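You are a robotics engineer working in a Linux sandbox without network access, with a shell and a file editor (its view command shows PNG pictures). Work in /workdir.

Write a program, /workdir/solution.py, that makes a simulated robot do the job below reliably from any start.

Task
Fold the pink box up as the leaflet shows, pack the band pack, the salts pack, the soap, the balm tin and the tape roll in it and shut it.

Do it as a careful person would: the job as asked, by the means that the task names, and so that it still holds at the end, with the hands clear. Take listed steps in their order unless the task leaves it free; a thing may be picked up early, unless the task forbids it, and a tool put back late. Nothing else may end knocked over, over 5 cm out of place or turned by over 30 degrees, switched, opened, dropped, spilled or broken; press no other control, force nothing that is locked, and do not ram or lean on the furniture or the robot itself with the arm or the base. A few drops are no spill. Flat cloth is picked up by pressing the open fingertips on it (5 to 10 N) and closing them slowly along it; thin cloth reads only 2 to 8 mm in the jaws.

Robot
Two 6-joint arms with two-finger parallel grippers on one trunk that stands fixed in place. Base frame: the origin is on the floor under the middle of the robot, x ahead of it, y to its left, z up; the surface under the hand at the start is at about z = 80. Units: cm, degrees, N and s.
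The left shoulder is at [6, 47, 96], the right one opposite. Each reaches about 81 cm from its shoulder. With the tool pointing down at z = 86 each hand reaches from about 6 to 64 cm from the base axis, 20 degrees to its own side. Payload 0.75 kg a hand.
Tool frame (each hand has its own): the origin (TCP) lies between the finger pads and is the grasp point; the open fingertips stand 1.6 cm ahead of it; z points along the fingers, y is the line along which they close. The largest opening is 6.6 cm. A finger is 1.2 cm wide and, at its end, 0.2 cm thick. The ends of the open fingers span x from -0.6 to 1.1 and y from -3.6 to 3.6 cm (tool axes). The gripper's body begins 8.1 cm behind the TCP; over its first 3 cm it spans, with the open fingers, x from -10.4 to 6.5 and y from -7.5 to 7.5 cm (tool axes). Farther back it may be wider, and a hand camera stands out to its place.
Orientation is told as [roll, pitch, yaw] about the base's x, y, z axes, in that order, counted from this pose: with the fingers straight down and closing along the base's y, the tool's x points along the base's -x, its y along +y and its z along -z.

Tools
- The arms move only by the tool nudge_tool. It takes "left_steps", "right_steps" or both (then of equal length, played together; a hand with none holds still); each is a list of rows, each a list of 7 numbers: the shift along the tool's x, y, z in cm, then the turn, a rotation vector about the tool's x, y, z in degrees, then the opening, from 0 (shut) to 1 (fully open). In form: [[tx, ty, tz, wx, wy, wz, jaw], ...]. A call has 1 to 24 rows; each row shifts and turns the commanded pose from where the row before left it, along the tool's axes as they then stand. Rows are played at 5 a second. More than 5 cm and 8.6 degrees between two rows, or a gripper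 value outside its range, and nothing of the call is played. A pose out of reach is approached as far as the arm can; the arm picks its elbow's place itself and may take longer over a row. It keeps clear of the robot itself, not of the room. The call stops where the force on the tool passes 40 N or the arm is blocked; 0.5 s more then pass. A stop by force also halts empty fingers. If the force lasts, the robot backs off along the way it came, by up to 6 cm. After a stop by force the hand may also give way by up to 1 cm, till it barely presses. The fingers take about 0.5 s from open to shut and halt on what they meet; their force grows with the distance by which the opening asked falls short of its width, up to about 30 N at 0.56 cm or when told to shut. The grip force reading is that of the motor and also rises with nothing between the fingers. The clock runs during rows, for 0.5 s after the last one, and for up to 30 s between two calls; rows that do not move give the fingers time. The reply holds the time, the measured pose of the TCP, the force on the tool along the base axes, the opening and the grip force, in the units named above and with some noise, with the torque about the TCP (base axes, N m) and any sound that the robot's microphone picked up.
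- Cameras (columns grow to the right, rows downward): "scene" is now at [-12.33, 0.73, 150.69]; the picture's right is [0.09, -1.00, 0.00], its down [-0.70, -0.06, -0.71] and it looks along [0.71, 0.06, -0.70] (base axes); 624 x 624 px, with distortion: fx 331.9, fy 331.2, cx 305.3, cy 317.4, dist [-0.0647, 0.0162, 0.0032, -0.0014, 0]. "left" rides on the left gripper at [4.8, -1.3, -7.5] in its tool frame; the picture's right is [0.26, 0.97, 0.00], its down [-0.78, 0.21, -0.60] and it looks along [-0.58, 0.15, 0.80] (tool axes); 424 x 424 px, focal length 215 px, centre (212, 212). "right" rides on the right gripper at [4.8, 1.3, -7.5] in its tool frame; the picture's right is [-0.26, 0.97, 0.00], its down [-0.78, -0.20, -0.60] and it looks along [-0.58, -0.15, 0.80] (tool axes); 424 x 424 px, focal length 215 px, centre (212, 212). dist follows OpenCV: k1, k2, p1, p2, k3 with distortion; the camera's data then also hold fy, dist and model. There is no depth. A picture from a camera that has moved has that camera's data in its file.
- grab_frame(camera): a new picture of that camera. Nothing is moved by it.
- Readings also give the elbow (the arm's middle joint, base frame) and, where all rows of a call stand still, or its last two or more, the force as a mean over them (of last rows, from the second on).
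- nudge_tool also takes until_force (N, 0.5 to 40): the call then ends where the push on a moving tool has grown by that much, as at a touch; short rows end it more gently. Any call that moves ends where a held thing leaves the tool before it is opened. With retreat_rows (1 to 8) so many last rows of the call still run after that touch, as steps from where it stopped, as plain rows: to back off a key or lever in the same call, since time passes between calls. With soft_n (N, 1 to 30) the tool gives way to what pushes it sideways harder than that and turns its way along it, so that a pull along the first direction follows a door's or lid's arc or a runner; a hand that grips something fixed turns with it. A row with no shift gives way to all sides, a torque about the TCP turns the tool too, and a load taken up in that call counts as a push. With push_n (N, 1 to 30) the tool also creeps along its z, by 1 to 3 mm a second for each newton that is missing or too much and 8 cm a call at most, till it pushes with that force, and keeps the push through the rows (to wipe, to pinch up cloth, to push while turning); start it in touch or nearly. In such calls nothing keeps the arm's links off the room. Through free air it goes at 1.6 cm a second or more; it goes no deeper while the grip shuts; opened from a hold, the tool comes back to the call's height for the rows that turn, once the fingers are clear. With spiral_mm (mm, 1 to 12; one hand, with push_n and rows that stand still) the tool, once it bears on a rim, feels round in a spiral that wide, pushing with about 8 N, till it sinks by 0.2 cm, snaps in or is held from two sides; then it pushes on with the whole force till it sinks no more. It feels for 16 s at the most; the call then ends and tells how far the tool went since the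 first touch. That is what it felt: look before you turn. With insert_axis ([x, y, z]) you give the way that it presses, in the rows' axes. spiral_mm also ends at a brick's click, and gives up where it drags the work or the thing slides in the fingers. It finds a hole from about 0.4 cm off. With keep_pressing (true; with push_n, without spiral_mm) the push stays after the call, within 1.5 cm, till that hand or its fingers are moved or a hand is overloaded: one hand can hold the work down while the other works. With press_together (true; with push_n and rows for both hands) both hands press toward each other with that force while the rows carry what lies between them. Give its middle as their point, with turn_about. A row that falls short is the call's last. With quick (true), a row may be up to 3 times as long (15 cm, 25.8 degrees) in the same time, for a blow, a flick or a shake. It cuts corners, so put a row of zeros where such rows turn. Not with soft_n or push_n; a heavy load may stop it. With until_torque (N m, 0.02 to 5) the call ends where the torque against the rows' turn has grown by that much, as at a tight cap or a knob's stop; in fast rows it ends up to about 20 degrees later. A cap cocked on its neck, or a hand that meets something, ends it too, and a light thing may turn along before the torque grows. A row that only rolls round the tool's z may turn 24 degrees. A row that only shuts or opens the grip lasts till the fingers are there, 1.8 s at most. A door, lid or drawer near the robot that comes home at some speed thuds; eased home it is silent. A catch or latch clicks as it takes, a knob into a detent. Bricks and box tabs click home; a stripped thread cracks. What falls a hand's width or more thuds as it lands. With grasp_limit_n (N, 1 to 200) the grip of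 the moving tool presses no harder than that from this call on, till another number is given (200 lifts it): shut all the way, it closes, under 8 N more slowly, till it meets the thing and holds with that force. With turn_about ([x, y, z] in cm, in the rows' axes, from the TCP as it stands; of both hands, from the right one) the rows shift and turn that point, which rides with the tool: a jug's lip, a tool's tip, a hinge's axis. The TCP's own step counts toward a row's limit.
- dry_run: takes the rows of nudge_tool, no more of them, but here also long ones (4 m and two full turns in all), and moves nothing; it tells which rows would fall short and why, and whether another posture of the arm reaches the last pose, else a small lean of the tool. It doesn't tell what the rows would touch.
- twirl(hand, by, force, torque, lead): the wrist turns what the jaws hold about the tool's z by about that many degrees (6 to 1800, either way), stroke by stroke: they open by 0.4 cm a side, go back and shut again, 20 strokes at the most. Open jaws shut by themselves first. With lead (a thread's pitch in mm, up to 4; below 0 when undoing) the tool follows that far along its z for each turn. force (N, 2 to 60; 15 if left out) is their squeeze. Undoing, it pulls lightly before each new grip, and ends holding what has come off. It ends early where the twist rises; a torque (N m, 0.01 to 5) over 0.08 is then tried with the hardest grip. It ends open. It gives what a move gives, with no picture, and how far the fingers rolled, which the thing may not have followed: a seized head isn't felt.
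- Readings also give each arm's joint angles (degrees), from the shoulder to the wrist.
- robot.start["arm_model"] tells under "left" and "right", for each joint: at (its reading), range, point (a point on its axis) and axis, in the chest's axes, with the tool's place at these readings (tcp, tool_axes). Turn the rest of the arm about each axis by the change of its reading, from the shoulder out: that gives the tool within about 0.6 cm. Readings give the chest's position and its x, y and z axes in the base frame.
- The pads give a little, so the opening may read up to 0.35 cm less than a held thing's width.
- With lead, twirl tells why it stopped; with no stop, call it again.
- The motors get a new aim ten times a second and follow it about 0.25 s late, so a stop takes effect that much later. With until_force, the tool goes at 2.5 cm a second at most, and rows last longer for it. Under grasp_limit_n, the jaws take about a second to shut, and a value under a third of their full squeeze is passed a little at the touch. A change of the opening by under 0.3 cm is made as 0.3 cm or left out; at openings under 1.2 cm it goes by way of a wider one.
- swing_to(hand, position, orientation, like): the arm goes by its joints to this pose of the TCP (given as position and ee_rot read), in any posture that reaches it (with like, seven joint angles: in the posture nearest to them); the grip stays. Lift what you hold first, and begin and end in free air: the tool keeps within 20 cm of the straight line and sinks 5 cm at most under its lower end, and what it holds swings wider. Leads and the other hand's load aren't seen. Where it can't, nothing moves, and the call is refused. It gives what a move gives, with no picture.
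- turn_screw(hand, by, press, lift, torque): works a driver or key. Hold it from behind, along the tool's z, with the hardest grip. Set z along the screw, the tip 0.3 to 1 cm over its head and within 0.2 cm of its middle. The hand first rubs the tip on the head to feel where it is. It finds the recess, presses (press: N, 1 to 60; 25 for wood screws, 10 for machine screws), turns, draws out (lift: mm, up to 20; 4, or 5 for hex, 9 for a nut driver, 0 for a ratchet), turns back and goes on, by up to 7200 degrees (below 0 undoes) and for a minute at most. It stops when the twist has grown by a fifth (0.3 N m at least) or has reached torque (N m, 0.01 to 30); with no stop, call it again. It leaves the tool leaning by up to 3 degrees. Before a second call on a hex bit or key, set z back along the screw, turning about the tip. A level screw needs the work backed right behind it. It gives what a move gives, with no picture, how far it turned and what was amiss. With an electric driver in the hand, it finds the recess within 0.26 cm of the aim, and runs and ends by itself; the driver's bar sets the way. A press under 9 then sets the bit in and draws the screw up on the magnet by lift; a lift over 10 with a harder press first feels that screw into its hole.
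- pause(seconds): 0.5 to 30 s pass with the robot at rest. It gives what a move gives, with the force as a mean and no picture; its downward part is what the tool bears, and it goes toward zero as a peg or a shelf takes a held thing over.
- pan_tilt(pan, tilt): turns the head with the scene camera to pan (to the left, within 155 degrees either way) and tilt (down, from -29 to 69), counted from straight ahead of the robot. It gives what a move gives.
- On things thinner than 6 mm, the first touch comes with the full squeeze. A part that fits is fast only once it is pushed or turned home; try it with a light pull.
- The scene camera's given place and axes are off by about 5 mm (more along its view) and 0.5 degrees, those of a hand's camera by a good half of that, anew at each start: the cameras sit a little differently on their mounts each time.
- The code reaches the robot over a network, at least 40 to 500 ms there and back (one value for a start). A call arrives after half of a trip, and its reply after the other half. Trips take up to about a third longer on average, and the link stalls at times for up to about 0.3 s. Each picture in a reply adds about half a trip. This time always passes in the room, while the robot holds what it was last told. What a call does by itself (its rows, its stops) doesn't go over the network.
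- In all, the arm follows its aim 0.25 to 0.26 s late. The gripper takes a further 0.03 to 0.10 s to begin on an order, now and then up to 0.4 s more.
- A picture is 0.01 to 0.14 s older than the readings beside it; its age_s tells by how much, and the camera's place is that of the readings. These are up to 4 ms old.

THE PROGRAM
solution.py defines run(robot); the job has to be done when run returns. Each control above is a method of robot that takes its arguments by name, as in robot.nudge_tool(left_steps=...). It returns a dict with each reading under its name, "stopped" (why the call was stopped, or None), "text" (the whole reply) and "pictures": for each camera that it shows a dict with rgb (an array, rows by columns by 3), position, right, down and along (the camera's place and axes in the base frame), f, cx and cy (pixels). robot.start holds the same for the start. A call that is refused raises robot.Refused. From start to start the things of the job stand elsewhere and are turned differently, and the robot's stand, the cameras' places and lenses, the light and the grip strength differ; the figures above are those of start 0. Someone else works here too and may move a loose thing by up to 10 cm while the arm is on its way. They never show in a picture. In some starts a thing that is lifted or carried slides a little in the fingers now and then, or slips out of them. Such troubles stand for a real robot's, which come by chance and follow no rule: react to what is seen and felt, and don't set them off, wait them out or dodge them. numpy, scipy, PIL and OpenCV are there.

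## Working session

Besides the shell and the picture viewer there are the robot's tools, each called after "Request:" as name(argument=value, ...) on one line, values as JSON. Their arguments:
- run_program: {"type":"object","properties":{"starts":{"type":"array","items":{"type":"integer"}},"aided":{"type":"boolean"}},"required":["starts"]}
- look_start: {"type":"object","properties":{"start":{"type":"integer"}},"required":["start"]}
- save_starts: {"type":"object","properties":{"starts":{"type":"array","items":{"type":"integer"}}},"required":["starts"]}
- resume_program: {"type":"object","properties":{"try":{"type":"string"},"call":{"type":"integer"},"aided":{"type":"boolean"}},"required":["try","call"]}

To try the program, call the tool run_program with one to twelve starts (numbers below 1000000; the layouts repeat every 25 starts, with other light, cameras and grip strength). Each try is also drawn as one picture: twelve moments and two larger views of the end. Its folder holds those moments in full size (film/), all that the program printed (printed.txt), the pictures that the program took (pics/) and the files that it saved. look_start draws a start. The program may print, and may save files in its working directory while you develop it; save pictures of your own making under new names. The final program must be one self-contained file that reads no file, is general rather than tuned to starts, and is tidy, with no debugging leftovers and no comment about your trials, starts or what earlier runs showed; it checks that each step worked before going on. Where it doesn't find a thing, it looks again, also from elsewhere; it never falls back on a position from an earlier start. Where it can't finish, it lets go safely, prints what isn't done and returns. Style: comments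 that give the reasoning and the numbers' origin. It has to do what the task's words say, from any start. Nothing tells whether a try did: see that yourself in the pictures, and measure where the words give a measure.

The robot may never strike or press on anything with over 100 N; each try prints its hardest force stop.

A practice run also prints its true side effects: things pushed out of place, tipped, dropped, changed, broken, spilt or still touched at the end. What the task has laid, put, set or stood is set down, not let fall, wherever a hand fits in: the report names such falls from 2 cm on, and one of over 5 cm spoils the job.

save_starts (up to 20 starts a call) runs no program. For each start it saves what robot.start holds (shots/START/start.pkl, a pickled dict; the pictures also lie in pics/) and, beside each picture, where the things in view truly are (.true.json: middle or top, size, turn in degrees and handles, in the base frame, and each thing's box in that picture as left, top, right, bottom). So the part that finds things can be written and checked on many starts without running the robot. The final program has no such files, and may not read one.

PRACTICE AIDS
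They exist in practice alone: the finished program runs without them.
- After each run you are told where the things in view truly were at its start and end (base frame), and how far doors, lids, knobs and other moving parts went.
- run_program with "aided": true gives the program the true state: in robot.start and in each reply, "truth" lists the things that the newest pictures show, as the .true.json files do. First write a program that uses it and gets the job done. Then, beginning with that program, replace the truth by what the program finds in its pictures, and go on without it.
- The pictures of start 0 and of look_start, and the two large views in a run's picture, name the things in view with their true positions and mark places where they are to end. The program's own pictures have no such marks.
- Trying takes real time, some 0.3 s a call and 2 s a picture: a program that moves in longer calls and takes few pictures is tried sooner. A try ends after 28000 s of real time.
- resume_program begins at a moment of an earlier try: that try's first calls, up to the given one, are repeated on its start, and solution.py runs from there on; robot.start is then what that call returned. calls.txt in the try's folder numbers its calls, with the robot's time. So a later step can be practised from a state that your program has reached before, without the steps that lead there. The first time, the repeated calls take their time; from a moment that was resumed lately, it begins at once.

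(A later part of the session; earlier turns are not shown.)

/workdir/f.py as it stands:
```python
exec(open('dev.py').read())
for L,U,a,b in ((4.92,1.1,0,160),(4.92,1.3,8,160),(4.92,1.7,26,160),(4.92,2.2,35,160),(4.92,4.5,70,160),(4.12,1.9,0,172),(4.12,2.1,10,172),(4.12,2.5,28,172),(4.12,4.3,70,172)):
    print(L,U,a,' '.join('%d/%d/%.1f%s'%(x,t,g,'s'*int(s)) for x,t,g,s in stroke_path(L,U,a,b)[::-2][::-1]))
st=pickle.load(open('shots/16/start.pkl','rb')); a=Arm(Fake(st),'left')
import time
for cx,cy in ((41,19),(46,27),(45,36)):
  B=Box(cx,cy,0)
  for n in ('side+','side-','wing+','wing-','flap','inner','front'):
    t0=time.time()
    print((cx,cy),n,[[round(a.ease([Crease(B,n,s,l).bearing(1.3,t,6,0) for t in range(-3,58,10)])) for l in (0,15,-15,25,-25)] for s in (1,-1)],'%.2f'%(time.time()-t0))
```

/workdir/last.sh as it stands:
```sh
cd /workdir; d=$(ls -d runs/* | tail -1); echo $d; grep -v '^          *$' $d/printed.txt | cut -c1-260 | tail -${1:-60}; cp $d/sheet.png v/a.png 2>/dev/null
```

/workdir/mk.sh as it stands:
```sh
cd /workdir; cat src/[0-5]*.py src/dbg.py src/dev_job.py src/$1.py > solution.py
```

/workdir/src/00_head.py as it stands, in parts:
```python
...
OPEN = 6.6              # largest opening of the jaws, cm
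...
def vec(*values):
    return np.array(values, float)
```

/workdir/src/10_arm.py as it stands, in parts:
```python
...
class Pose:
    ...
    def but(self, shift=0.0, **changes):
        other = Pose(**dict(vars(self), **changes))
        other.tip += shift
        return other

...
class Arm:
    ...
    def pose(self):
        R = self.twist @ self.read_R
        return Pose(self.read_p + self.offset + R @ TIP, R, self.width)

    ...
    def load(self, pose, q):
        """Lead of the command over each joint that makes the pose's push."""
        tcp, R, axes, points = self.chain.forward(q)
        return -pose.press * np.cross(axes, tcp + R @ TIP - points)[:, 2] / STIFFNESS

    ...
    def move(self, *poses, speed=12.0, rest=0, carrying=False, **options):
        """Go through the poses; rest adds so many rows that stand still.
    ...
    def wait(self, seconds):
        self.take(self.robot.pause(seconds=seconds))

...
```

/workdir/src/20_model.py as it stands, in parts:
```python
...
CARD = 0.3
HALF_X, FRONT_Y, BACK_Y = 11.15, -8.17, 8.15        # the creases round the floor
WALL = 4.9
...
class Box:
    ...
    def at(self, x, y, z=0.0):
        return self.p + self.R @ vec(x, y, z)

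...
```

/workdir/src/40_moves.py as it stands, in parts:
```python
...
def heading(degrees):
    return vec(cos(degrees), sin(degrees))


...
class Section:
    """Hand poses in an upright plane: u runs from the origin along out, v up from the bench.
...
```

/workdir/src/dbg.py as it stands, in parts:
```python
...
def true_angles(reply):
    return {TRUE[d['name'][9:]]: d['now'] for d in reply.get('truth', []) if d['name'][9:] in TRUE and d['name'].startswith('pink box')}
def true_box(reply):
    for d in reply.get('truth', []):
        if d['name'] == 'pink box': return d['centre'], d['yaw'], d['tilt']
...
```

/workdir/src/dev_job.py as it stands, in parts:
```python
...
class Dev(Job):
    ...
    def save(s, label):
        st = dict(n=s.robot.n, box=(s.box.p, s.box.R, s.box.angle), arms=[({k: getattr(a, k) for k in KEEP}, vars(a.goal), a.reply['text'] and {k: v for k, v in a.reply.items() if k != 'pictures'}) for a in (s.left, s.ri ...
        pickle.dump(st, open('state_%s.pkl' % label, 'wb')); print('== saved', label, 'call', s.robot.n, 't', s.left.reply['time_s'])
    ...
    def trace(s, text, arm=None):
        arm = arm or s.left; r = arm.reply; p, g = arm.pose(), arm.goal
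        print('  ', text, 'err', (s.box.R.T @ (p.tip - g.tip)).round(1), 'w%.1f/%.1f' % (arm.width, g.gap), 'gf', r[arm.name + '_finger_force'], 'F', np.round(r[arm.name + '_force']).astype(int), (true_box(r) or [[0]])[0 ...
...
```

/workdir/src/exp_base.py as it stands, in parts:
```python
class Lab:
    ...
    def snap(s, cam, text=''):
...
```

```bash
cd /workdir && cat src/55_pack.py src/dbg.py src/dev_job.py; for f in x7 x11 x10 x12; do echo "#### $f"; cat src/$f.py; done; cat dev.py
```

```text
    # ------------------------------------------------------------ packing

    def view(self, arm=None):
        name = arm.name if arm else "scene"
        return View(self.robot.grab_frame(camera=name)["pictures"][name], arm)

    def way_to_hold(self, arm, good, steepest, also=None):
        """Side and least lean with which the arm gets at a thing, and also at a place for it."""
        home = arm.chain.shoulder - good.p
        side = math.degrees(math.atan2(home[1], home[0]))
        if not good.round:
            side += wrap(good.yaw - side, 180)
        for lean in range(0, steepest + 1, 5):
            for s in (side, side + 180)[:2 if lean == 0 else 1]:
                poses = [good.held(good.p, s, lean)] + ([good.held(*also, lean)] if also else [])
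                if all(arm.ease([pose.but(8 * Z), pose]) > 2 for pose in poses):
                    return s, lean
        return None

    def pick(self, arm, good, side, lean):
        """Take a thing up, unless it is not where it was last seen."""
        pose = good.held(good.p, side, lean, OPEN)
        arm.travel(pose.but(-6.5 * pose.R[:, 2]), CLEAR)
        before, yaw = good.p, good.yaw
        if not good.find(self.view(arm), within=14):
            good.p = None
            return False
        turned = 0.0 if good.round else wrap(good.yaw - yaw, 180)
        self.trace("found %s %s %.0f m%.2f side %.0f lean %d" % (good.name, good.p, good.yaw, good.misfit, side, lean), arm)
        if np.linalg.norm((good.p - before)[:2]) > 3 or abs(turned) > 15:
            return False
        pose = good.held(good.p, side + turned, lean, min(OPEN, good.size[1] + 1.6))
        arm.move(pose.but(-2.6 * pose.R[:, 2]))
        arm.settle(0.15, 2)
        if arm.move(pose, speed=6):
            arm.move(pose.but(gap=0), rest=3, grasp_limit_n=GENTLE)
            self.trace("gripped", arm)
            if abs(arm.width - good.size[1] + 0.1) < 0.55:
                return True
        arm.grip(pose.gap)
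        arm.move(arm.goal.but(7 * Z))
        return False

    def put(self, arm, good, p, side, lean):
        """Set down what the hand holds. It is pushed a millimetre home, so that it cannot drop."""
        pose = good.held(p, side, lean)
        arm.move(pose.but(CARRY * Z), carrying=True)
        arm.move(pose.but(1.2 * Z), speed=8, carrying=True)
        arm.settle(0.2, 1)
        arm.move(pose.but(-0.1 * Z), speed=4, rest=2)
        self.trace("down", arm)
        arm.move(arm.goal.but(gap=good.size[1] + 1.0), rest=2)
        arm.move(arm.goal.but(-3.5 * pose.R[:, 2]), arm.goal.but(-8.5 * pose.R[:, 2]))
        arm.grip(OPEN)
        good.p, good.yaw = p, side

    def pack(self, good):
        left, right = self.left, self.right
        for _ in range(8):
            if good.p is None:
                self.search(good)
            slot = self.box.at(*good.slot, CARD), self.box.yaw + 180
            way = self.way_to_hold(left, good, 30, slot)
            if way:
                if self.pick(left, good, *way):
                    lean = way[1]
                    left.travel(good.held(*slot, lean).but((CARRY + 2) * Z), TABLE + CARRY + 1, 18, True)
                    self.look(left, [])
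                    self.put(left, good, self.box.at(*good.slot, CARD), self.box.yaw + 180, lean)
                    ok = good.find(self.view(left), within=4)
                    self.trace("packed %s %s" % (ok, (good.p - self.box.p) @ self.box.R))
                    self.snap("left")
                    if ok:
                        return
            else:
                # The right hand brings it to the free bench between the tray and the box.
                spot = self.handover, -110.0
                way = self.way_to_hold(right, good, 35, spot)
                if not way:
                    raise Trouble("the %s is out of reach" % good.name)
                left.travel(Pose(self.box.at(-2, 6, 16), self.box.R @ DOWN, OPEN), CLEAR)
                if self.pick(right, good, *way):
                    right.travel(good.held(*spot, way[1]).but(CARRY * Z), TABLE + CARRY, 18, True)
                    self.put(right, good, *spot, way[1])
                right.travel(PARKED, TABLE + 14)
        raise Trouble("the %s could not be packed" % good.name)
import pickle, time
np.set_printoptions(precision=2, suppress=True, linewidth=220)
def draw(view, box, k=1.5, text=''):
    im = cv2.resize(view.rgb[..., ::-1].copy(), None, fx=k, fy=k, interpolation=cv2.INTER_CUBIC)
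    if box is not None:
        e = Edges(view, box)
        if len(e.uv):
            v, known = e.response(np.array([-1., 0, 1]))
            for uv, c, val, kn in zip(e.uv, e.crease, v.max(1), known[:, 1]):
                col = (128, 128, 128) if not kn else (0, 0, 255) if val < .3 else (255, 100, 0) if c else (0, 200, 0)
                cv2.circle(im, tuple(int(round(x * 8)) for x in (uv + .5) * k - .5), 12, col, -1, cv2.LINE_AA, 3)
    for i, t in enumerate(text.split('\n')):
        cv2.putText(im, t, (3, 14 + 15 * i), 0, .45, (0, 0, 0), 3); cv2.putText(im, t, (3, 14 + 15 * i), 0, .45, (0, 255, 255), 1)
    return im
TRUE = {'left side': 'side-', 'right side': 'side+', 'left front ear': 'front ear-', 'right front ear': 'front ear+', 'left back ear': 'back ear-', 'right back ear': 'back ear+',
        'front wall': 'front', 'wall top': 'top', 'inner wall': 'inner', 'back wall': 'back', 'lid': 'lid', 'lid flap': 'flap', 'left lid wing': 'wing-', 'right lid wing': 'wing+'}
def true_angles(reply):
    return {TRUE[d['name'][9:]]: d['now'] for d in reply.get('truth', []) if d['name'][9:] in TRUE and d['name'].startswith('pink box')}
def true_box(reply):
    for d in reply.get('truth', []):
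        if d['name'] == 'pink box': return d['centre'], d['yaw'], d['tilt']
def brief(a, least=1.5): return ' '.join('%s=%.0f' % (k.replace(' ear', 'E'), v) for k, v in a.items() if abs(v) >= least)
class Counted:
    def __init__(s, robot, n=0): s._r = robot; s.n = n; s.start = robot.start; s.Refused = robot.Refused; s.last = robot.start
    def __getattr__(s, k):
        f = getattr(s._r, k)
        def g(**kw):
            r = f(**kw); s.n += 1; s.last = r
            if r.get('stopped'): print('   STOP', s.n, r['stopped'][:110])
            for l in r['text'].split('\n'):
                if re.search('click|thud|sound|heard|crack|microphone', l) and not l.startswith('truth'): print('   SOUND', s.n, l[:150])
            if 'out of reach' in r['text']: print('   REACH', s.n)
            return r
        return g
KEEP = ('command', 'q_command', 'learnt', 'twist', 'offset', 'mount', 'q')
class Dev(Job):
    def __init__(s, robot):
        super().__init__(Counted(robot)); s.ims = []; s.log = []; s.verbose = False
        for a in (s.left, s.right):
            def mv(*p, _a=a, _m=a.move, **k):
                r = _m(*p, **k)
                if s.verbose: s.trace('mv%d P%.0f lead%s' % (s.robot.n, _a.goal.press, np.degrees(_a.q_command - _a.q).round(1)), _a)
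                return r
            a.move = mv
    def save(s, label):
        st = dict(n=s.robot.n, box=(s.box.p, s.box.R, s.box.angle), arms=[({k: getattr(a, k) for k in KEEP}, vars(a.goal), a.reply['text'] and {k: v for k, v in a.reply.items() if k != 'pictures'}) for a in (s.left, s.right)])
        pickle.dump(st, open('state_%s.pkl' % label, 'wb')); print('== saved', label, 'call', s.robot.n, 't', s.left.reply['time_s'])
    def load(s, run, label):
        st = pickle.load(open('/workdir/runs/%s/state_%s.pkl' % (run, label), 'rb'))
        s.robot.n = st['n']; s.box = Box(0, 0, 0); s.box.p, s.box.R, s.box.angle = st['box']
        for a, (d, g, reply) in zip((s.left, s.right), st['arms']):
            a.take(reply); vars(a).update(d); a.goal = Pose(**g)
    def begin(s):
        st = s.robot.start
        for a in (s.left, s.right): a.mount = find_mount(View(st['pictures'][a.name], a))
        v = View(st['pictures']['scene']); b, _ = find_blank(v)
        v.spread = np.r_[np.radians([.1] * 3), [.1] * 3]
        s.box = fit([v], b, slide=2, spin=4, reach=(5, 3, 2, 2))
        s.look(s.left, [], first=True, pic=st['pictures']['left'])
        s.right.travel(Pose([30, -35, 105], DOWN, OPEN), 100)
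    def look(s, arm, hinges, first=False, pic=None):
        tr = {}; tb = None; before = dict(s.box.angle); guess = s.box.p.copy(), s.box.R.copy()
        if pic is None:
            r = s.robot.grab_frame(camera=arm.name); pic = r['pictures'][arm.name]
            tr = true_angles(r); tb = true_box(r); s.box.angle.update(tr)
            guess = s.box.p.copy(), s.box.R.copy()
            if tb: s.box.p, s.box.R = vec(*tb[0][:2], TABLE), turn(Z, tb[1])
        v = View(pic, arm); v.spread = np.r_[np.radians([4 if first else 1.5] * 3), [.3] * 3]
        s.log.append(dict(pic=pic, reply={k: x for k, x in arm.reply.items() if k != 'pictures'}, arm=arm.name, cal=(arm.twist, arm.offset, arm.mount), p=guess[0], R=guess[1], before=before, true=dict(s.box.angle), tb=tb, hinges=hinges))
        s.box = fit([v], s.box, None, slide=1.5 if first and not tb else .2, spin=3 if first and not tb else .6, reach=(30, 20, 12, 7, 4, 2.5, 2.5))
        if s.box.quality > .5:
            arm.twist = rot(v.correction()[0]) @ arm.twist; arm.offset = v.pivot - arm.read_p; arm.goal = arm.pose().but(gap=arm.goal.gap)
        print('look', s.robot.n, 'q%.2f' % s.box.quality, s.box.count, 'tw', np.degrees(rotvec(arm.twist)).round(1), 'box', s.box.p[:2].round(1), '%.1f' % s.box.yaw, tb and (tb[0][:2], tb[1]), ' '.join('%s=%.0f' % (h, s.box.angle[h]) for h in hinges))
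        s.ims.append(draw(v, s.box, 1.0, str(s.robot.n)))
    def snap(s, cam='scene'):
        r = s.robot.grab_frame(camera=cam); pic = r['pictures'][cam]; im = pic['rgb'][..., ::-1].copy()
        if cam == 'scene':
            u = np.clip(View(pic).project(s.box.at(0, 4, 3)).astype(int), 106, 624 - 106)
            im = cv2.resize(im[u[1] - 106:u[1] + 106, u[0] - 106:u[0] + 106], None, fx=2, fy=2, interpolation=cv2.INTER_CUBIC)
        s.ims.append(im); print('snap', true_box(r), brief(true_angles(r)))
    def trace(s, text, arm=None):
        arm = arm or s.left; r = arm.reply; p, g = arm.pose(), arm.goal
        print('  ', text, 'err', (s.box.R.T @ (p.tip - g.tip)).round(1), 'w%.1f/%.1f' % (arm.width, g.gap), 'gf', r[arm.name + '_finger_force'], 'F', np.round(r[arm.name + '_force']).astype(int), (true_box(r) or [[0]])[0][:2], brief({k: v for k, v in true_angles(r).items() if abs(v - s.box.angle[k]) > 2}, 0))
    def end(s, n=4):
        ims = s.ims[-12:]
        while len(ims) % n: ims.append(ims[0] * 0)
        if ims: cv2.imwrite('sheet.png', np.vstack([np.hstack(ims[i:i + n]) for i in range(0, len(ims), n)]))
        pickle.dump(s.log, open('log.pkl', 'wb'))
        print(' ' * 2500)
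def run(robot):
    J = Dev(robot)
    try: script(J)
    except Exception:
        import traceback; print(traceback.format_exc()[-900:])
    finally: J.end()
#### x7
def script(J):
    J.begin()
    cx, cy0 = J.box.p[:2]
    near, cy = np.clip(cx, 39.5, 44.5), max(cy0 + 1.5, 22)
    if J.left.ease([J.across('side-', *J.grasp_for('side-', range(-3, 58, 10))).bearing(1.5, t, 6, 0) for t in range(-3, 58, 10)]) < 0:
        J.drag(near, cy, J.box.yaw)
    J.fold('side-', 88, 150, 10); J.save('side-')
    J.place(39.5, cy, 0)
    J.fold('side+', 88, 150, 10); J.save('sides')
    for e in ('front ear+', 'back ear+'): J.fold_ear(e)
    J.place(near, cy, 0)
    for e in ('front ear-', 'back ear-'): J.fold_ear(e)
    J.snap(); J.save('ears')
    J.place(39.5, cy, 0)
    J.fold('inner', 70, 160); J.snap(); J.save('inner')
    J.fold('front', 38, 88); J.snap(); J.save('front')
    J.straighten('side+')
    J.place(39.5, max(22, cy0 - 9.5), 0); J.snap(); J.save('placed')
    J.roll_front(); J.snap(); J.save('roll')
#### x11
def script(J):
    J.load('042_start16', 'ears2')
    J.goods = make_goods()
    J.left.travel(Pose(J.box.at(-2, 10, 16), J.box.R @ DOWN, OPEN), CLEAR)
    v = J.view()
    for g in J.goods: print(g.name, g.find(v), g.p, g.yaw)
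    ps = np.array([g.p for g in J.goods])
    J.handover = vec(max(36, ps[:, 0].min() + 2), max(2, ps[:, 1].max() + 11), TABLE)
    for g in J.goods: J.pack(g)
    J.snap(); J.save('packed')
#### x10
def script(J):
    J.load('050_start16', 'gripped')
    L, R = J.left, J.right
    def ang(t):
        a = true_angles(J.robot.last); print(t, true_box(J.robot.last), {k: a.get(k) for k in ('back', 'lid', 'flap', 'wing-', 'wing+', 'back ear-', 'back ear+') if k in a})
    PX = -3.0
    def sec(): return Section(J.box.at(PX, BACK_Y), J.box.R @ Y, -1)
    def corner(b, l): return vec(0, CARD / 2) + WALL * heading(b) + 15.29 * heading(b + l)
    def hold(b, l, gap=0.0, f=100):
        tilt = min(max(10, b + l - 5), 68)
        uv = corner(b, l) + 2.0 * heading(tilt + 90) - gap / 2 * heading(tilt)
        return sec().pose(*uv, tilt, gap)
    def stop(y, z): return Pose(J.box.at(PX, FRONT_Y + y, z), J.box.R @ turn(Z, 90) @ turn(Y, -40) @ DOWN, OPEN)
    path = ((6, 6), (12, 10), (20, 10), (30, 10), (40, 10), (50, 10), (60, 10), (70, 10))
    for bl in path:
        L.move(hold(*bl), speed=6); ang('lift %d %d' % bl)
    J.snap(); L.wait(8)
    L.move(hold(58, 6), hold(48, 3), hold(40, 0), speed=8); ang('back'); L.move(hold(39, 0, 4))
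    L.move(L.goal.but(-5 * L.goal.R[:, 2])); ang('free'); J.snap(); J.box.angle.update(true_angles(J.robot.last))
    L.travel(sec().pose(12, 24, 0, OPEN), TABLE + 20); J.box.angle.update(true_angles(J.robot.last)); J.look(L, ['back', 'lid', 'flap']); J.save('raised')
    if J.box.angle['back'] < 25: return
    b0, l0 = J.box.angle['back'], J.box.angle['lid']
    def notch(b, l, tilt, gap=OPEN, d=3.5, off=0.0, press=0.0):
        uv = corner(b, l) - (d - CARD / 2) * heading(b + l) + (CARD / 2 + off) * heading(b + l - 90)
        return sec().pose(*(uv - gap * heading(tilt)), tilt, gap, press)
    L.travel(notch(b0, l0, -70, OPEN, -4, 2.5), TABLE + 20)
    L.move(notch(b0, l0, -70, off=1.2), speed=8); ang('behind')
    for b, l in ((55, 5), (70, 10), (80, 20), (81, 35), (82, 50), (86, 60), (88, 68), (89, 74)):
        L.move(notch(b, l, min(10, max(-70, b + l - 135))), speed=8); J.snap(); ang('push %.0f %.0f' % (b, l))
        if b == 82:
            R.move(stop(-4, 4)); R.travel(PARKED, TABLE + 6); J.save('half')
    for l in (80, 85, 90):
        L.move(notch(90, l, 5), speed=3, rest=2); ang('down %.0f' % l)
    L.move(notch(90, 90, 5, press=8), rest=3); ang('pressed'); J.snap()
    L.move(notch(90, 85, 5), notch(90, 70, 5), speed=4); ang('off')
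    L.move(L.goal.but(10 * Z)); L.wait(5); J.snap(); J.snap('left')
#### x12
def script(J):
    J.load('051_start16', 'raised')
    L, R = J.left, J.right
    def ang(t):
        a = true_angles(J.robot.last); print(t, true_box(J.robot.last), {k: a.get(k) for k in ('back', 'lid', 'flap', 'wing-', 'wing+', 'back ear-', 'back ear+') if k in a})
    PX = -3.0
    def sec(): return Section(J.box.at(PX, BACK_Y), J.box.R @ Y, -1)
    def corner(b, l): return vec(0, CARD / 2) + WALL * heading(b) + 15.29 * heading(b + l)
    def hold(b, l, gap=0.0, f=100):
        tilt = min(max(10, b + l - 5), 68)
        uv = corner(b, l) + 2.0 * heading(tilt + 90) - gap / 2 * heading(tilt)
        return sec().pose(*uv, tilt, gap)
    def stop(y, z): return Pose(J.box.at(PX, FRONT_Y + y, z), J.box.R @ turn(Z, 90) @ turn(Y, -40) @ DOWN, OPEN)
    b0, l0 = J.box.angle['back'], J.box.angle['lid']
    def notch(b, l, tilt, gap=OPEN, d=3.5, off=0.0, press=0.0):
        uv = corner(b, l) - (d - CARD / 2) * heading(b + l) + (CARD / 2 + off) * heading(b + l - 90)
        return sec().pose(*(uv - gap * heading(tilt)), tilt, gap, press)
    L.travel(notch(b0, l0, -70, OPEN, -4, 2.5), TABLE + 20)
    L.move(notch(b0, l0, -70, off=1.2), speed=8); ang('behind')
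    for b, l in ((40, 13), (55, 17), (70, 22), (80, 32), (82, 50), (86, 60), (88, 68), (89, 74)):
        L.move(notch(b, l, min(10, max(-70, b + l - 135))), speed=8); J.snap(); ang('push %.0f %.0f' % (b, l))
        if b == 82:
            R.move(stop(-4, 4)); R.travel(PARKED, TABLE + 6); J.save('half')
    for l in (80, 85, 90):
        L.move(notch(90, l, 5), speed=3, rest=2); ang('down %.0f' % l)
    L.move(notch(90, 90, 5, press=8), rest=3); ang('pressed'); J.snap()
    L.move(notch(90, 85, 5), notch(90, 70, 5), speed=4); ang('off')
    L.move(L.goal.but(10 * Z)); L.wait(5); J.snap(); J.snap('left')
# offline helpers
import glob,pickle,json,sys
exec(compile(''.join(open(f).read() for f in sorted(glob.glob('/workdir/src/[0-5]*.py'))),'/workdir/solution.py','exec'))
exec(open('/workdir/src/dbg.py').read())
def truth(i):
    t={}
    for c in ('scene','left','right'):
        t.update({d['name']:d for d in json.load(open(f'/workdir/shots/{i}/pics/000_{c}.true.json'))['things']})
    return t
class Fake:
    def __init__(s,start): s.start=start
def tile(ims,n,path='/workdir/v/a.png'):
    H=max(i.shape[0] for i in ims);W=max(i.shape[1] for i in ims)
    ims=[np.pad(i,((0,H-i.shape[0]),(0,W-i.shape[1]),(0,0))) for i in ims]
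    while len(ims)%n: ims.append(ims[0]*0)
    cv2.imwrite(path,np.vstack([np.hstack(ims[i:i+n]) for i in range(0,len(ims),n)]))
```

```bash
cd /workdir && sh last.sh 60
```

```text
runs/052_start16
behind ([40.0, 22.8, 80.2], -2.0, 0) {'lid': 9.7, 'flap': 83.8, 'wing-': 103.1}
snap ([40.0, 22.8, 80.2], -2.0, 0) flap=84 front=90 top=95 inner=84 frontE-=90 lid=14 frontE+=90 wing-=103 side-=91
push 40 13 ([40.0, 22.8, 80.2], -2.0, 0) {'lid': 13.6, 'flap': 83.8, 'wing-': 103.1}
snap ([40.0, 22.8, 80.2], -2.0, 0) flap=84 front=90 top=95 inner=84 frontE-=90 lid=19 frontE+=90 wing-=103 side-=91
push 55 17 ([40.0, 22.8, 80.2], -2.0, 0) {'lid': 18.8, 'flap': 83.8, 'wing-': 103.1}
snap ([40.0, 22.8, 80.2], -2.0, 0) flap=84 front=90 top=95 inner=84 frontE-=90 lid=22 frontE+=90 wing-=103 side-=91
push 70 22 ([40.0, 22.8, 80.2], -2.0, 0) {'lid': 21.9, 'flap': 83.8, 'wing-': 103.1}
snap ([40.0, 22.8, 80.2], -2.0, 0) flap=84 front=90 top=95 inner=84 frontE-=90 lid=23 wing-=103 frontE+=90 side-=91
push 80 32 ([40.0, 22.8, 80.2], -2.0, 0) {'lid': 22.7, 'flap': 83.8, 'wing-': 103.1}
snap ([40.0, 22.8, 80.1], -2.0, 0) flap=84 front=90 top=95 inner=84 frontE-=90 lid=39 wing-=103 frontE+=90 side-=91
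push 82 50 ([40.0, 22.8, 80.1], -2.0, 0) {'lid': 39.1, 'flap': 83.8, 'wing-': 103.1}
== saved half call 671 t 1228.8
snap ([39.9, 22.7, 80.1], -2.0, 0) flap=84 lid=55 top=95 wing-=103 inner=84 front=89 frontE-=90 side-=91 wing+=96
push 86 60 ([39.9, 22.7, 80.1], -2.0, 0) {'lid': 55.4, 'flap': 83.8, 'wing-': 103.0, 'wing+': 96.5}
snap ([39.8, 22.5, 80.1], -1.0, 0) flap=84 top=95 lid=66 inner=84 front=89 frontE-=90 wing-=103 side-=91 frontE+=90
push 88 68 ([39.8, 22.5, 80.1], -1.0, 0) {'lid': 66.5, 'flap': 83.8, 'wing-': 103.0}
snap ([39.8, 22.5, 80.1], -1.0, 0) flap=84 top=95 inner=84 front=89 lid=74 frontE-=90 wing-=103 side-=91 frontE+=90
push 89 74 ([39.8, 22.5, 80.1], -1.0, 0) {'lid': 74.3, 'flap': 83.8, 'wing-': 103.0}
down 80 ([39.9, 22.0, 80.1], -1.0, 0) {'lid': 74.3, 'flap': 83.7, 'wing-': 103.0}
down 85 ([39.9, 22.0, 80.1], -1.0, 0) {'lid': 75.3, 'flap': 79.7, 'wing-': 103.0}
   STOP 680 stopped in row 3 (left hand): the force on the tool passed its limit at 50 N (the readings are from after the 
down 90 ([40.0, 22.0, 80.1], -1.0, 0) {'lid': 75.5, 'flap': 78.7, 'wing-': 103.0}
pressed ([40.0, 22.0, 80.1], -1.0, 0) {'lid': 87.4, 'flap': 19.2, 'wing-': 103.0}
snap ([40.0, 22.0, 80.1], -1.0, 0) top=95 flap=19 inner=84 front=89 frontE-=90 lid=87 wing-=103 side-=91 frontE+=90
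off ([39.9, 22.0, 80.2], -1.0, 0) {'lid': 72.9, 'flap': 51.8, 'wing-': 103.0}
snap ([39.9, 22.0, 80.2], -1.0, 0) flap=54 top=95 inner=84 wing-=103 front=89 lid=47 frontE-=90 side-=91 frontE+=90
snap ([39.9, 22.0, 80.2], -1.0, 0) flap=54 top=95 inner=84 wing-=103 front=89 lid=47 frontE-=90 side-=91 frontE+=90
```

View /workdir/v/a.png

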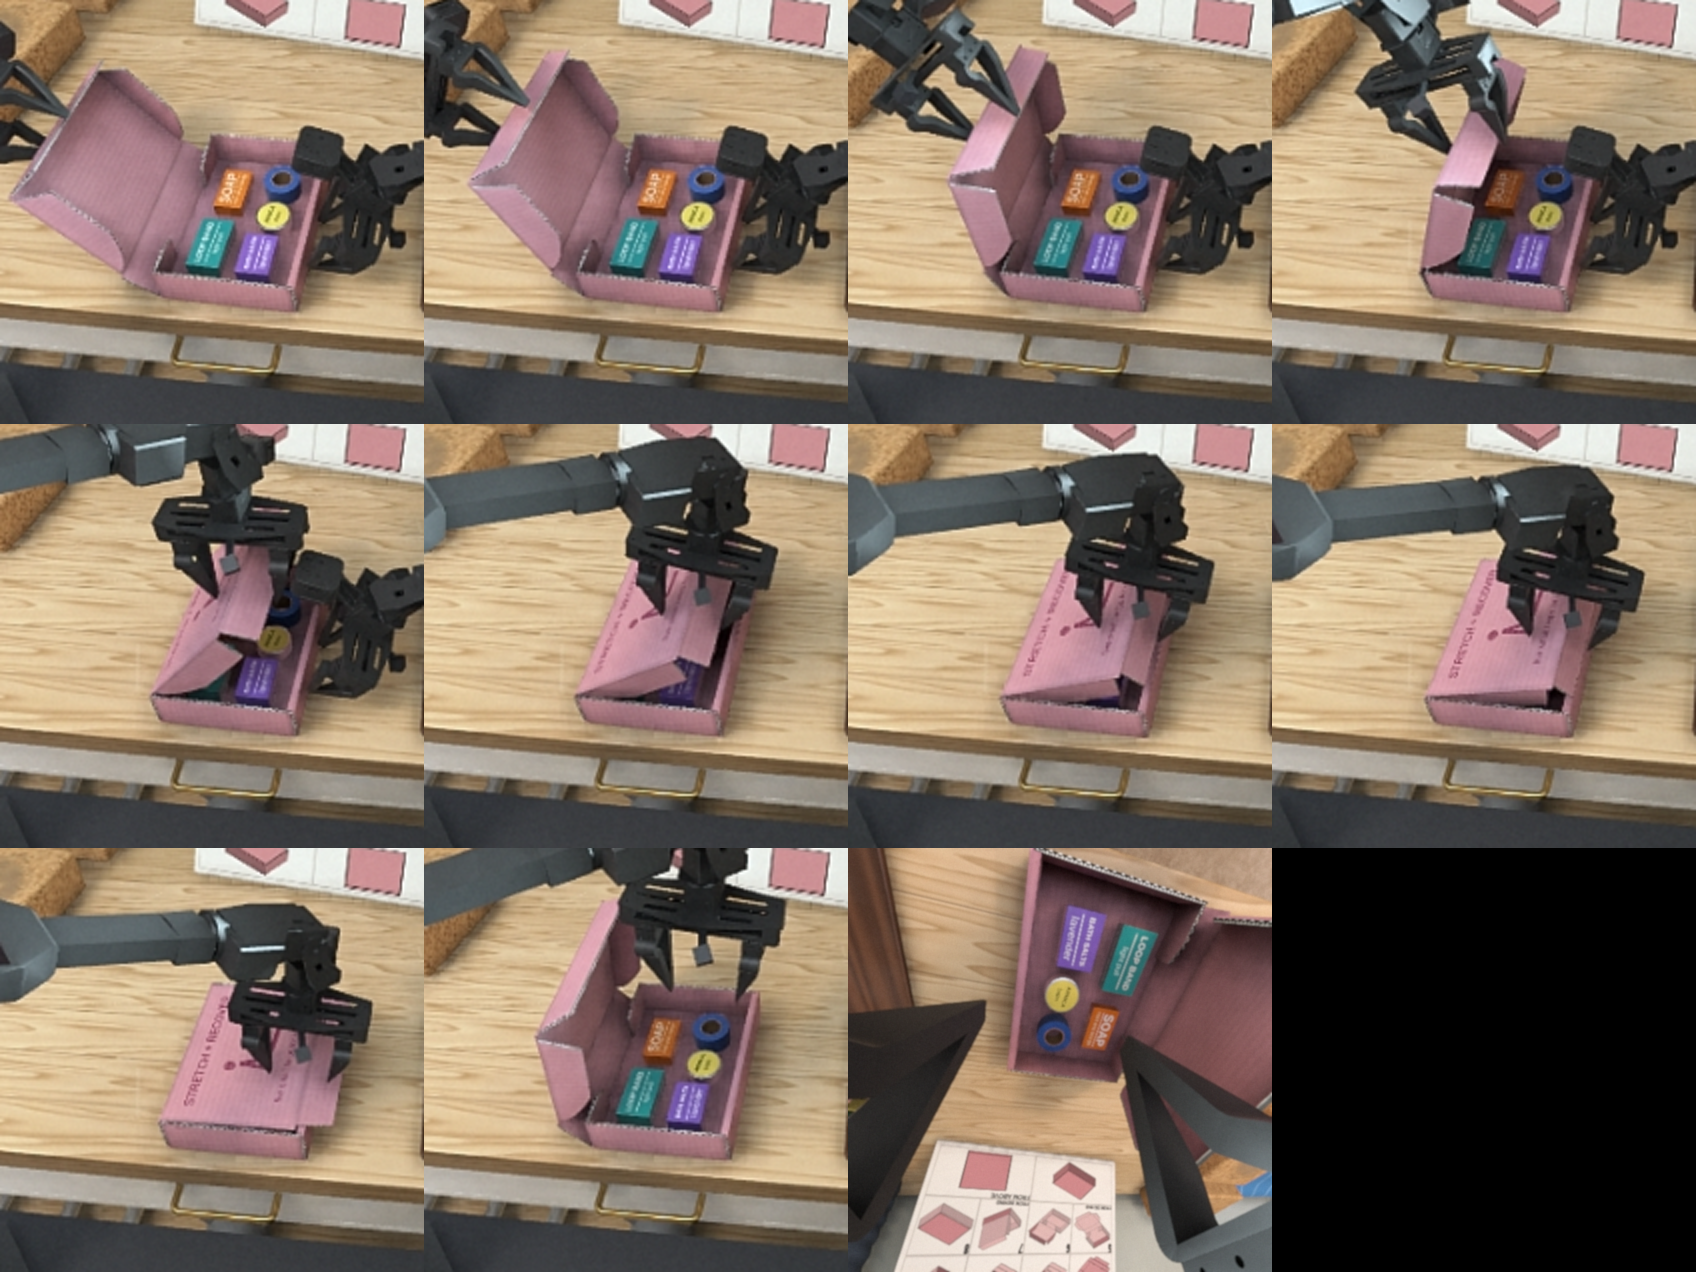

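```bash
cd /workdir && cat > src/x13.py <<'EOF'
def script(J):
    J.load('052_start16', 'half')
    L, R = J.left, J.right
    def ang(t):
        a = true_angles(J.robot.last); print(t, true_box(J.robot.last), {k: a.get(k) for k in ('back', 'lid', 'flap', 'wing-', 'wing+', 'back ear-', 'back ear+') if k in a}); J.trace('')
    PX = -3.0
    def sec(): return Section(J.box.at(PX, BACK_Y), J.box.R @ Y, -1)
    def corner(b, l): return vec(0, CARD / 2) + WALL * heading(b) + 15.29 * heading(b + l)
    def notch(b, l, tilt, gap=OPEN, d=3.5, off=0.0, press=0.0):
        uv = corner(b, l) - (d - CARD / 2) * heading(b + l) + (CARD / 2 + off) * heading(b + l - 90)
        return sec().pose(*(uv - gap * heading(tilt)), tilt, gap, press)
    for l, tilt, gap in ((52, 7, 5.5), (62, 17, 4.3), (70, 25, 4.3), (75, 27, 4.2), (80, 19, 3.8)):
        L.move(notch(90, l, tilt, gap), speed=5); J.snap(); ang('push %.0f' % l)
    for l, tilt, gap in ((84, 5, 5), (88, -8, 6), (90, -10, 6)):
        L.move(notch(90, l, tilt, gap), speed=3, rest=2); ang('down %.0f' % l)
    L.move(notch(90, 90, -10, 6, press=8), rest=3); ang('pressed'); J.snap()
    L.move(notch(90, 85, -10, 6), notch(90, 70, -10, 6), speed=4); ang('off')
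    L.move(L.goal.but(10 * Z)); L.wait(5); J.snap(); J.snap('left'); L.wait(20); J.snap()
EOF
sh mk.sh x13
```

```text
(no output)
```

Request:
resume_program(try="runs/052_start16", call=671, aided=true)

```text
start 16: the program ran to its end; ended at 1280 s after 22 calls; force stops 0; side effects: none; picture: runs/053_start16/film.png
truly, at the start (base frame, cm): pink box middle [49.6, 24.3, 80.1], turned -3.0 degrees; band pack middle [48.5, -4.4, 81.5], turned -87.0 degrees; pink box inside top [49.6, 24.5, 80.3], turned -3.0 degrees; salts pack middle [41.1, -4.2, 81.6], turned -94.0 degrees; soap middle [33.8, -4.3, 81.3], turned -88.0 degrees; balm tin middle [45.0, -14.2, 81.3], turned -90.0 degrees; tape roll middle [36.5, -14.2, 81.6], turned -90.0 degrees; dark goods tray middle [41.0, -9.0, 80.5], turned -90.0 degrees; add key middle [58.1, -10.5, 85.9], slid to -0.0 (shut 0.0, open 0.2); start key middle [58.1, -14.5, 85.9], slid to -0.0 (shut 0.0, open 0.2); pink box left front ear middle [35.4, 14.3, 80.1], turned to -0.0 degrees (shut 90.0, open 0.0); pink box left side middle [36.0, 25.0, 80.1], turned to 0.0 degrees (shut 90.0, open 0.0); clear key middle [58.1, -18.5, 85.9], slid to -0.0 (shut 0.0, open 0.2); hold timer middle [57.5, -14.5, 82.9], turned -90.0 degrees; pink box left back ear middle [36.6, 35.6, 80.1], turned to 0.0 degrees (shut 90.0, open 0.0); strap ring middle [54.7, -24.5, 80.2], turned 0.0 degrees
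truly, at the end (base frame, cm): pink box middle [39.8, 22.2, 80.2], turned -2.0 degrees; band pack middle [35.5, 26.1, 81.4], turned -2.0 degrees; pink box inside top [39.8, 22.4, 80.3], turned -2.0 degrees; salts pack middle [34.3, 20.1, 81.5], turned -1.0 degrees; soap middle [44.4, 25.6, 81.2], turned -1.0 degrees; balm tin middle [40.5, 19.5, 81.2], turned -7.0 degrees; tape roll middle [46.1, 19.4, 81.6], turned -18.0 degrees; pink box lid flap middle [39.9, 28.2, 98.1], turned to 99.0 degrees (shut 90.0, open 0.0); pink box wall top middle [39.5, 14.4, 85.0], turned to 94.9 degrees (shut 90.0, open 0.0); pink box lid middle [40.0, 31.8, 91.4], turned to 52.8 degrees (shut 90.0, open 0.0); pink box left lid wing middle [29.7, 30.2, 91.3], turned to 103.0 degrees (shut 90.0, open 0.0); pink box inner wall middle [39.6, 14.8, 82.6], turned to 84.3 degrees (shut 90.0, open 0.0); pink box front wall middle [39.5, 14.1, 82.6], turned to 89.4 degrees (shut 90.0, open 0.0); pink box right lid wing middle [50.5, 29.6, 91.3], turned to 96.5 degrees (shut 90.0, open 0.0); pink box left side middle [28.7, 22.6, 82.6], turned to 90.9 degrees (shut 90.0, open 0.0); pink box left back ear middle [31.6, 30.3, 82.6], turned to 90.0 degrees (shut 90.0, open 0.0)
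truly, parts that move: add key slides from 0 (shut) to 2 (open) mm: -0 at the start, -0 to -0 on the way, -0 at the end; start key slides from 0 (shut) to 2 (open) mm: -0 at the start, -0 to -0 on the way, -0 at the end; pink box left front ear turns from 90 (shut) to 0 (open) degrees: -0 at the start, -0 to -0 on the way, -0 at the end; pink box left side turns from 90 (shut) to 0 (open) degrees: 0 at the start, 0 to 90.9 on the way, 90.9 at the end; clear key slides from 0 (shut) to 2 (open) mm: -0 at the start, -0 to -0 on the way, -0 at the end; pink box left back ear turns from 90 (shut) to 0 (open) degrees: 0 at the start, 0 to 90.8 on the way, 90 at the end; pink box front wall turns from 90 (shut) to 0 (open) degrees: 89.5 at the start, 89.4 to 89.5 on the way, 89.4 at the end; pink box wall top turns from 90 (shut) to 0 (open) degrees: 94.9 at the start, 94.9 to 94.9 on the way, 94.9 at the end
```

```bash
cd /workdir && sh last.sh 60
```

```text
runs/053_start16
snap ([39.9, 22.5, 80.2], -1.0, 0) flap=99 lid=51 top=95 wing-=103 front=89 side-=91 wing+=96 back=91 backE-=91
push 52 ([39.9, 22.5, 80.2], -1.0, 0) {'back': 90.6, 'lid': 50.6, 'flap': 99.1, 'wing-': 103.0, 'wing+': 96.5, 'back ear-': 90.8}
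    err [ 0.2  0.4 -0.2] w5.7/5.5 gf 3.4 F [-6  9  1] [39.9, 22.5] flap=98 lid=50 back=91 backE-=91
snap ([39.8, 22.2, 80.1], -1.0, 0) flap=117 lid=62 top=95 front=89 wing-=103 side-=91 wing+=96 back=90 backE-=91
push 62 ([39.8, 22.2, 80.1], -1.0, 0) {'back': 90.5, 'lid': 62.4, 'flap': 117.0, 'wing-': 103.0, 'wing+': 96.5, 'back ear-': 90.8}
    err [ 0.1 -0.  -0.2] w4.1/4.3 gf 0.6 F [-6  7  0] [39.8, 22.2] flap=117 lid=62 back=90 backE-=91
snap ([39.8, 22.2, 80.1], -2.0, 0) flap=117 top=95 lid=73 front=89 wing-=103 side-=91 wing+=96 back=90 backE-=91
push 70 ([39.8, 22.2, 80.1], -2.0, 0) {'back': 89.5, 'lid': 72.6, 'flap': 117.0, 'wing-': 103.0, 'wing+': 96.5, 'back ear-': 90.8}
    err [ 0.1  0.1 -0.2] w4.1/4.3 gf 1.3 F [-6  8  3] [39.8, 22.2] flap=117 lid=72 back=90 backE-=91
snap ([39.8, 22.2, 80.1], -2.0, 0) flap=116 top=95 lid=78 front=89 wing-=103 side-=91 wing+=96 back=90 backE-=91
push 75 ([39.8, 22.2, 80.1], -2.0, 0) {'back': 89.6, 'lid': 78.1, 'flap': 116.3, 'wing-': 103.0, 'wing+': 96.5, 'back ear-': 90.8}
    err [ 0.1  0.1 -0.3] w4.1/4.2 gf 0.7 F [-6  9  2] [39.8, 22.2] flap=116 lid=78 back=90 backE-=91
snap ([39.8, 22.2, 80.1], -2.0, 0) flap=116 top=95 lid=79 front=89 wing-=103 side-=91 wing+=96 back=90 backE-=91
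push 80 ([39.8, 22.2, 80.1], -2.0, 0) {'back': 90.5, 'lid': 79.3, 'flap': 115.7, 'wing-': 103.0, 'wing+': 96.5, 'back ear-': 90.8}
    err [ 0.  -0.   0.2] w3.9/3.8 gf 1.7 F [ 7 -9 -2] [39.8, 22.2] flap=116 lid=79 back=90 backE-=91
down 84 ([39.8, 22.2, 80.1], -2.0, 0) {'back': 90.5, 'lid': 83.1, 'flap': 99.8, 'wing-': 103.0, 'wing+': 96.5, 'back ear-': 90.8}
    err [-0.  -0.   0.2] w5.0/5.0 gf 1.1 F [ 7 -8  0] [39.8, 22.2] flap=100 lid=83 back=90 backE-=91
down 88 ([39.8, 22.2, 80.1], -2.0, 0) {'back': 90.5, 'lid': 86.9, 'flap': 99.7, 'wing-': 103.0, 'wing+': 96.5}
    err [-0.  -0.1  0.2] w6.1/6.0 gf 0.1 F [ 7 -8  0] [39.8, 22.2] flap=100 lid=87 back=90
down 90 ([39.8, 22.2, 80.1], -2.0, 0) {'back': 90.5, 'lid': 88.6, 'flap': 99.7, 'wing-': 103.0, 'wing+': 96.5}
    err [-0.  -0.1  0.2] w6.1/6.0 gf 0.1 F [ 8 -6  0] [39.8, 22.2] flap=100 lid=89 back=90
pressed ([39.8, 22.2, 80.1], -2.0, 0) {'back': 90.4, 'lid': 92.4, 'flap': 100.0, 'wing-': 103.0, 'wing+': 96.5, 'back ear-': 90.8}
    err [-0.3  0.2 -0.5] w6.0/6.0 gf 0.1 F [-4  2  8] [39.8, 22.2] flap=100 lid=92 back=90 backE-=91
snap ([39.8, 22.2, 80.1], -2.0, 0) top=95 flap=100 front=89 lid=92 wing-=103 side-=91 back=90 wing+=96 backE-=91
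off ([39.8, 22.2, 80.2], -2.0, 0) {'back': 85.5, 'lid': 74.4, 'flap': 99.0, 'wing-': 103.0, 'wing+': 96.5, 'back ear-': 90.8}
    err [ 0.1  0.1 -0.1] w6.1/6.0 gf 0.1 F [ 0  0 -6] [39.8, 22.2] flap=99 lid=74 back=86 backE-=91
snap ([39.8, 22.2, 80.2], -2.0, 0) flap=99 top=95 lid=53 wing-=103 front=89 wing+=96 side-=91 backE-=90 side+=90
snap ([39.8, 22.2, 80.2], -2.0, 0) flap=99 top=95 lid=53 wing-=103 inner=84 front=89 wing+=96 side-=91 backE-=90
snap ([39.8, 22.2, 80.2], -2.0, 0) flap=99 top=95 lid=53 wing-=103 inner=84 front=89 wing+=96 side-=91 backE-=90
```

```bash
cd /workdir
cat > src/x13.py <<'EOF'
def script(J):
    J.load('052_start16', 'half')
    L, R = J.left, J.right
    def ang(t):
        a = true_angles(J.robot.last); print(t, true_box(J.robot.last), {k: a.get(k) for k in ('back', 'lid', 'flap', 'wing-', 'wing+', 'back ear-', 'back ear+') if k in a})
    PX = -3.0
    def sec(): return Section(J.box.at(PX, BACK_Y), J.box.R @ Y, -1)
    def corner(b, l): return vec(0, CARD / 2) + WALL * heading(b) + 15.29 * heading(b + l)
    def notch(b, l, tilt, gap=OPEN, d=3.5, off=0.0, press=0.0):
        uv = corner(b, l) - (d - CARD / 2) * heading(b + l) + (CARD / 2 + off) * heading(b + l - 90)
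        return sec().pose(*(uv - gap * heading(tilt)), tilt, gap, press)
    for b, l in ((86, 60), (88, 68), (89, 74)):
        L.move(notch(b, l, min(10, max(-70, b + l - 135))), speed=8)
    for l in (80, 85, 90):
        L.move(notch(90, l, 5), speed=3, rest=2); ang('down %.0f' % l)
    L.move(notch(90, 90, 5, press=8), rest=3); ang('pressed')
    L.move(notch(90, 85, 5), notch(90, 70, 5), notch(88, 50, 0), speed=4); ang('off'); J.snap(); J.save('splayed')
    for l, tilt, gap in ((52, 7, 5.5), (62, 17, 4.6), (70, 25, 4.6), (75, 27, 4.5), (80, 19, 4.1)):
        L.move(notch(90, l, tilt, gap), speed=5); J.snap(); ang('push %.0f' % l)
    for l, tilt, gap in ((84, 5, 5), (88, -8, 6), (90, -10, 6)):
        L.move(notch(90, l, tilt, gap), speed=3, rest=2); ang('down %.0f' % l)
    L.move(notch(90, 90, -10, 6, press=8), rest=3); ang('pressed'); J.snap()
    L.move(notch(90, 85, -10, 6), notch(90, 70, -10, 6), speed=4); ang('off')
    L.move(L.goal.but(10 * Z)); L.wait(5); J.snap(); J.snap('left'); L.wait(20); J.snap()
EOF
sh mk.sh x13
```

```text
(no output)
```

Request:
resume_program(try="runs/052_start16", call=671, aided=true)

```text
start 16: the program ran to its end; ended at 1292 s after 31 calls; force stops 2, the hardest at 57 N; side effects: none; picture: runs/054_start16/film.png
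truly, at the start (base frame, cm): pink box middle [49.6, 24.3, 80.1], turned -3.0 degrees; band pack middle [48.5, -4.4, 81.5], turned -87.0 degrees; pink box inside top [49.6, 24.5, 80.3], turned -3.0 degrees; salts pack middle [41.1, -4.2, 81.6], turned -94.0 degrees; soap middle [33.8, -4.3, 81.3], turned -88.0 degrees; balm tin middle [45.0, -14.2, 81.3], turned -90.0 degrees; tape roll middle [36.5, -14.2, 81.6], turned -90.0 degrees; dark goods tray middle [41.0, -9.0, 80.5], turned -90.0 degrees; add key middle [58.1, -10.5, 85.9], slid to -0.0 (shut 0.0, open 0.2); start key middle [58.1, -14.5, 85.9], slid to -0.0 (shut 0.0, open 0.2); pink box left front ear middle [35.4, 14.3, 80.1], turned to -0.0 degrees (shut 90.0, open 0.0); pink box left side middle [36.0, 25.0, 80.1], turned to 0.0 degrees (shut 90.0, open 0.0); clear key middle [58.1, -18.5, 85.9], slid to -0.0 (shut 0.0, open 0.2); hold timer middle [57.5, -14.5, 82.9], turned -90.0 degrees; pink box left back ear middle [36.6, 35.6, 80.1], turned to 0.0 degrees (shut 90.0, open 0.0); strap ring middle [54.7, -24.5, 80.2], turned 0.0 degrees
truly, at the end (base frame, cm): pink box middle [40.0, 21.9, 80.2], turned -1.0 degrees; band pack middle [35.6, 25.8, 81.4], turned -1.0 degrees; pink box inside top [40.0, 22.1, 80.3], turned -1.0 degrees; salts pack middle [34.5, 19.7, 81.5], turned 0.0 degrees; soap middle [44.6, 25.3, 81.2], turned 0.0 degrees; balm tin middle [40.8, 19.1, 81.2], turned -6.0 degrees; tape roll middle [46.3, 19.2, 81.6], turned -17.0 degrees; pink box lid flap middle [40.0, 28.1, 98.1], turned to 99.7 degrees (shut 90.0, open 0.0); pink box wall top middle [39.9, 14.0, 85.0], turned to 94.9 degrees (shut 90.0, open 0.0); pink box left lid wing middle [29.8, 29.8, 91.3],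 turned to 102.9 degrees (shut 90.0, open 0.0); pink box lid middle [40.1, 31.6, 91.4], turned to 52.1 degrees (shut 90.0, open 0.0); pink box inner wall middle [39.9, 14.4, 82.6], turned to 84.3 degrees (shut 90.0, open 0.0); pink box front wall middle [39.9, 13.7, 82.6], turned to 89.4 degrees (shut 90.0, open 0.0); pink box right lid wing middle [50.6, 29.6, 91.3], turned to 94.0 degrees (shut 90.0, open 0.0); pink box left side middle [28.9, 22.0, 82.6], turned to 90.8 degrees (shut 90.0, open 0.0); pink box left back ear middle [31.7, 29.8, 82.6], turned to 89.9 degrees (shut 90.0, open 0.0)
truly, parts that move: add key slides from 0 (shut) to 2 (open) mm: -0 at the start, -0 to -0 on the way, -0 at the end; start key slides from 0 (shut) to 2 (open) mm: -0 at the start, -0 to -0 on the way, -0 at the end; pink box left front ear turns from 90 (shut) to 0 (open) degrees: -0 at the start, -0 to -0 on the way, -0 at the end; pink box left side turns from 90 (shut) to 0 (open) degrees: 0 at the start, 0 to 90.9 on the way, 90.8 at the end; clear key slides from 0 (shut) to 2 (open) mm: -0 at the start, -0 to -0 on the way, -0 at the end; pink box left back ear turns from 90 (shut) to 0 (open) degrees: 0 at the start, 0 to 91.1 on the way, 89.9 at the end; pink box lid flap turns from 90 (shut) to 0 (open) degrees: 83.8 at the start, 75.1 to 110.8 on the way, 99.7 at the end; pink box lid turns from 90 (shut) to 0 (open) degrees: 39.1 at the start, 39.1 to 92.3 on the way, 52.1 at the end
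```

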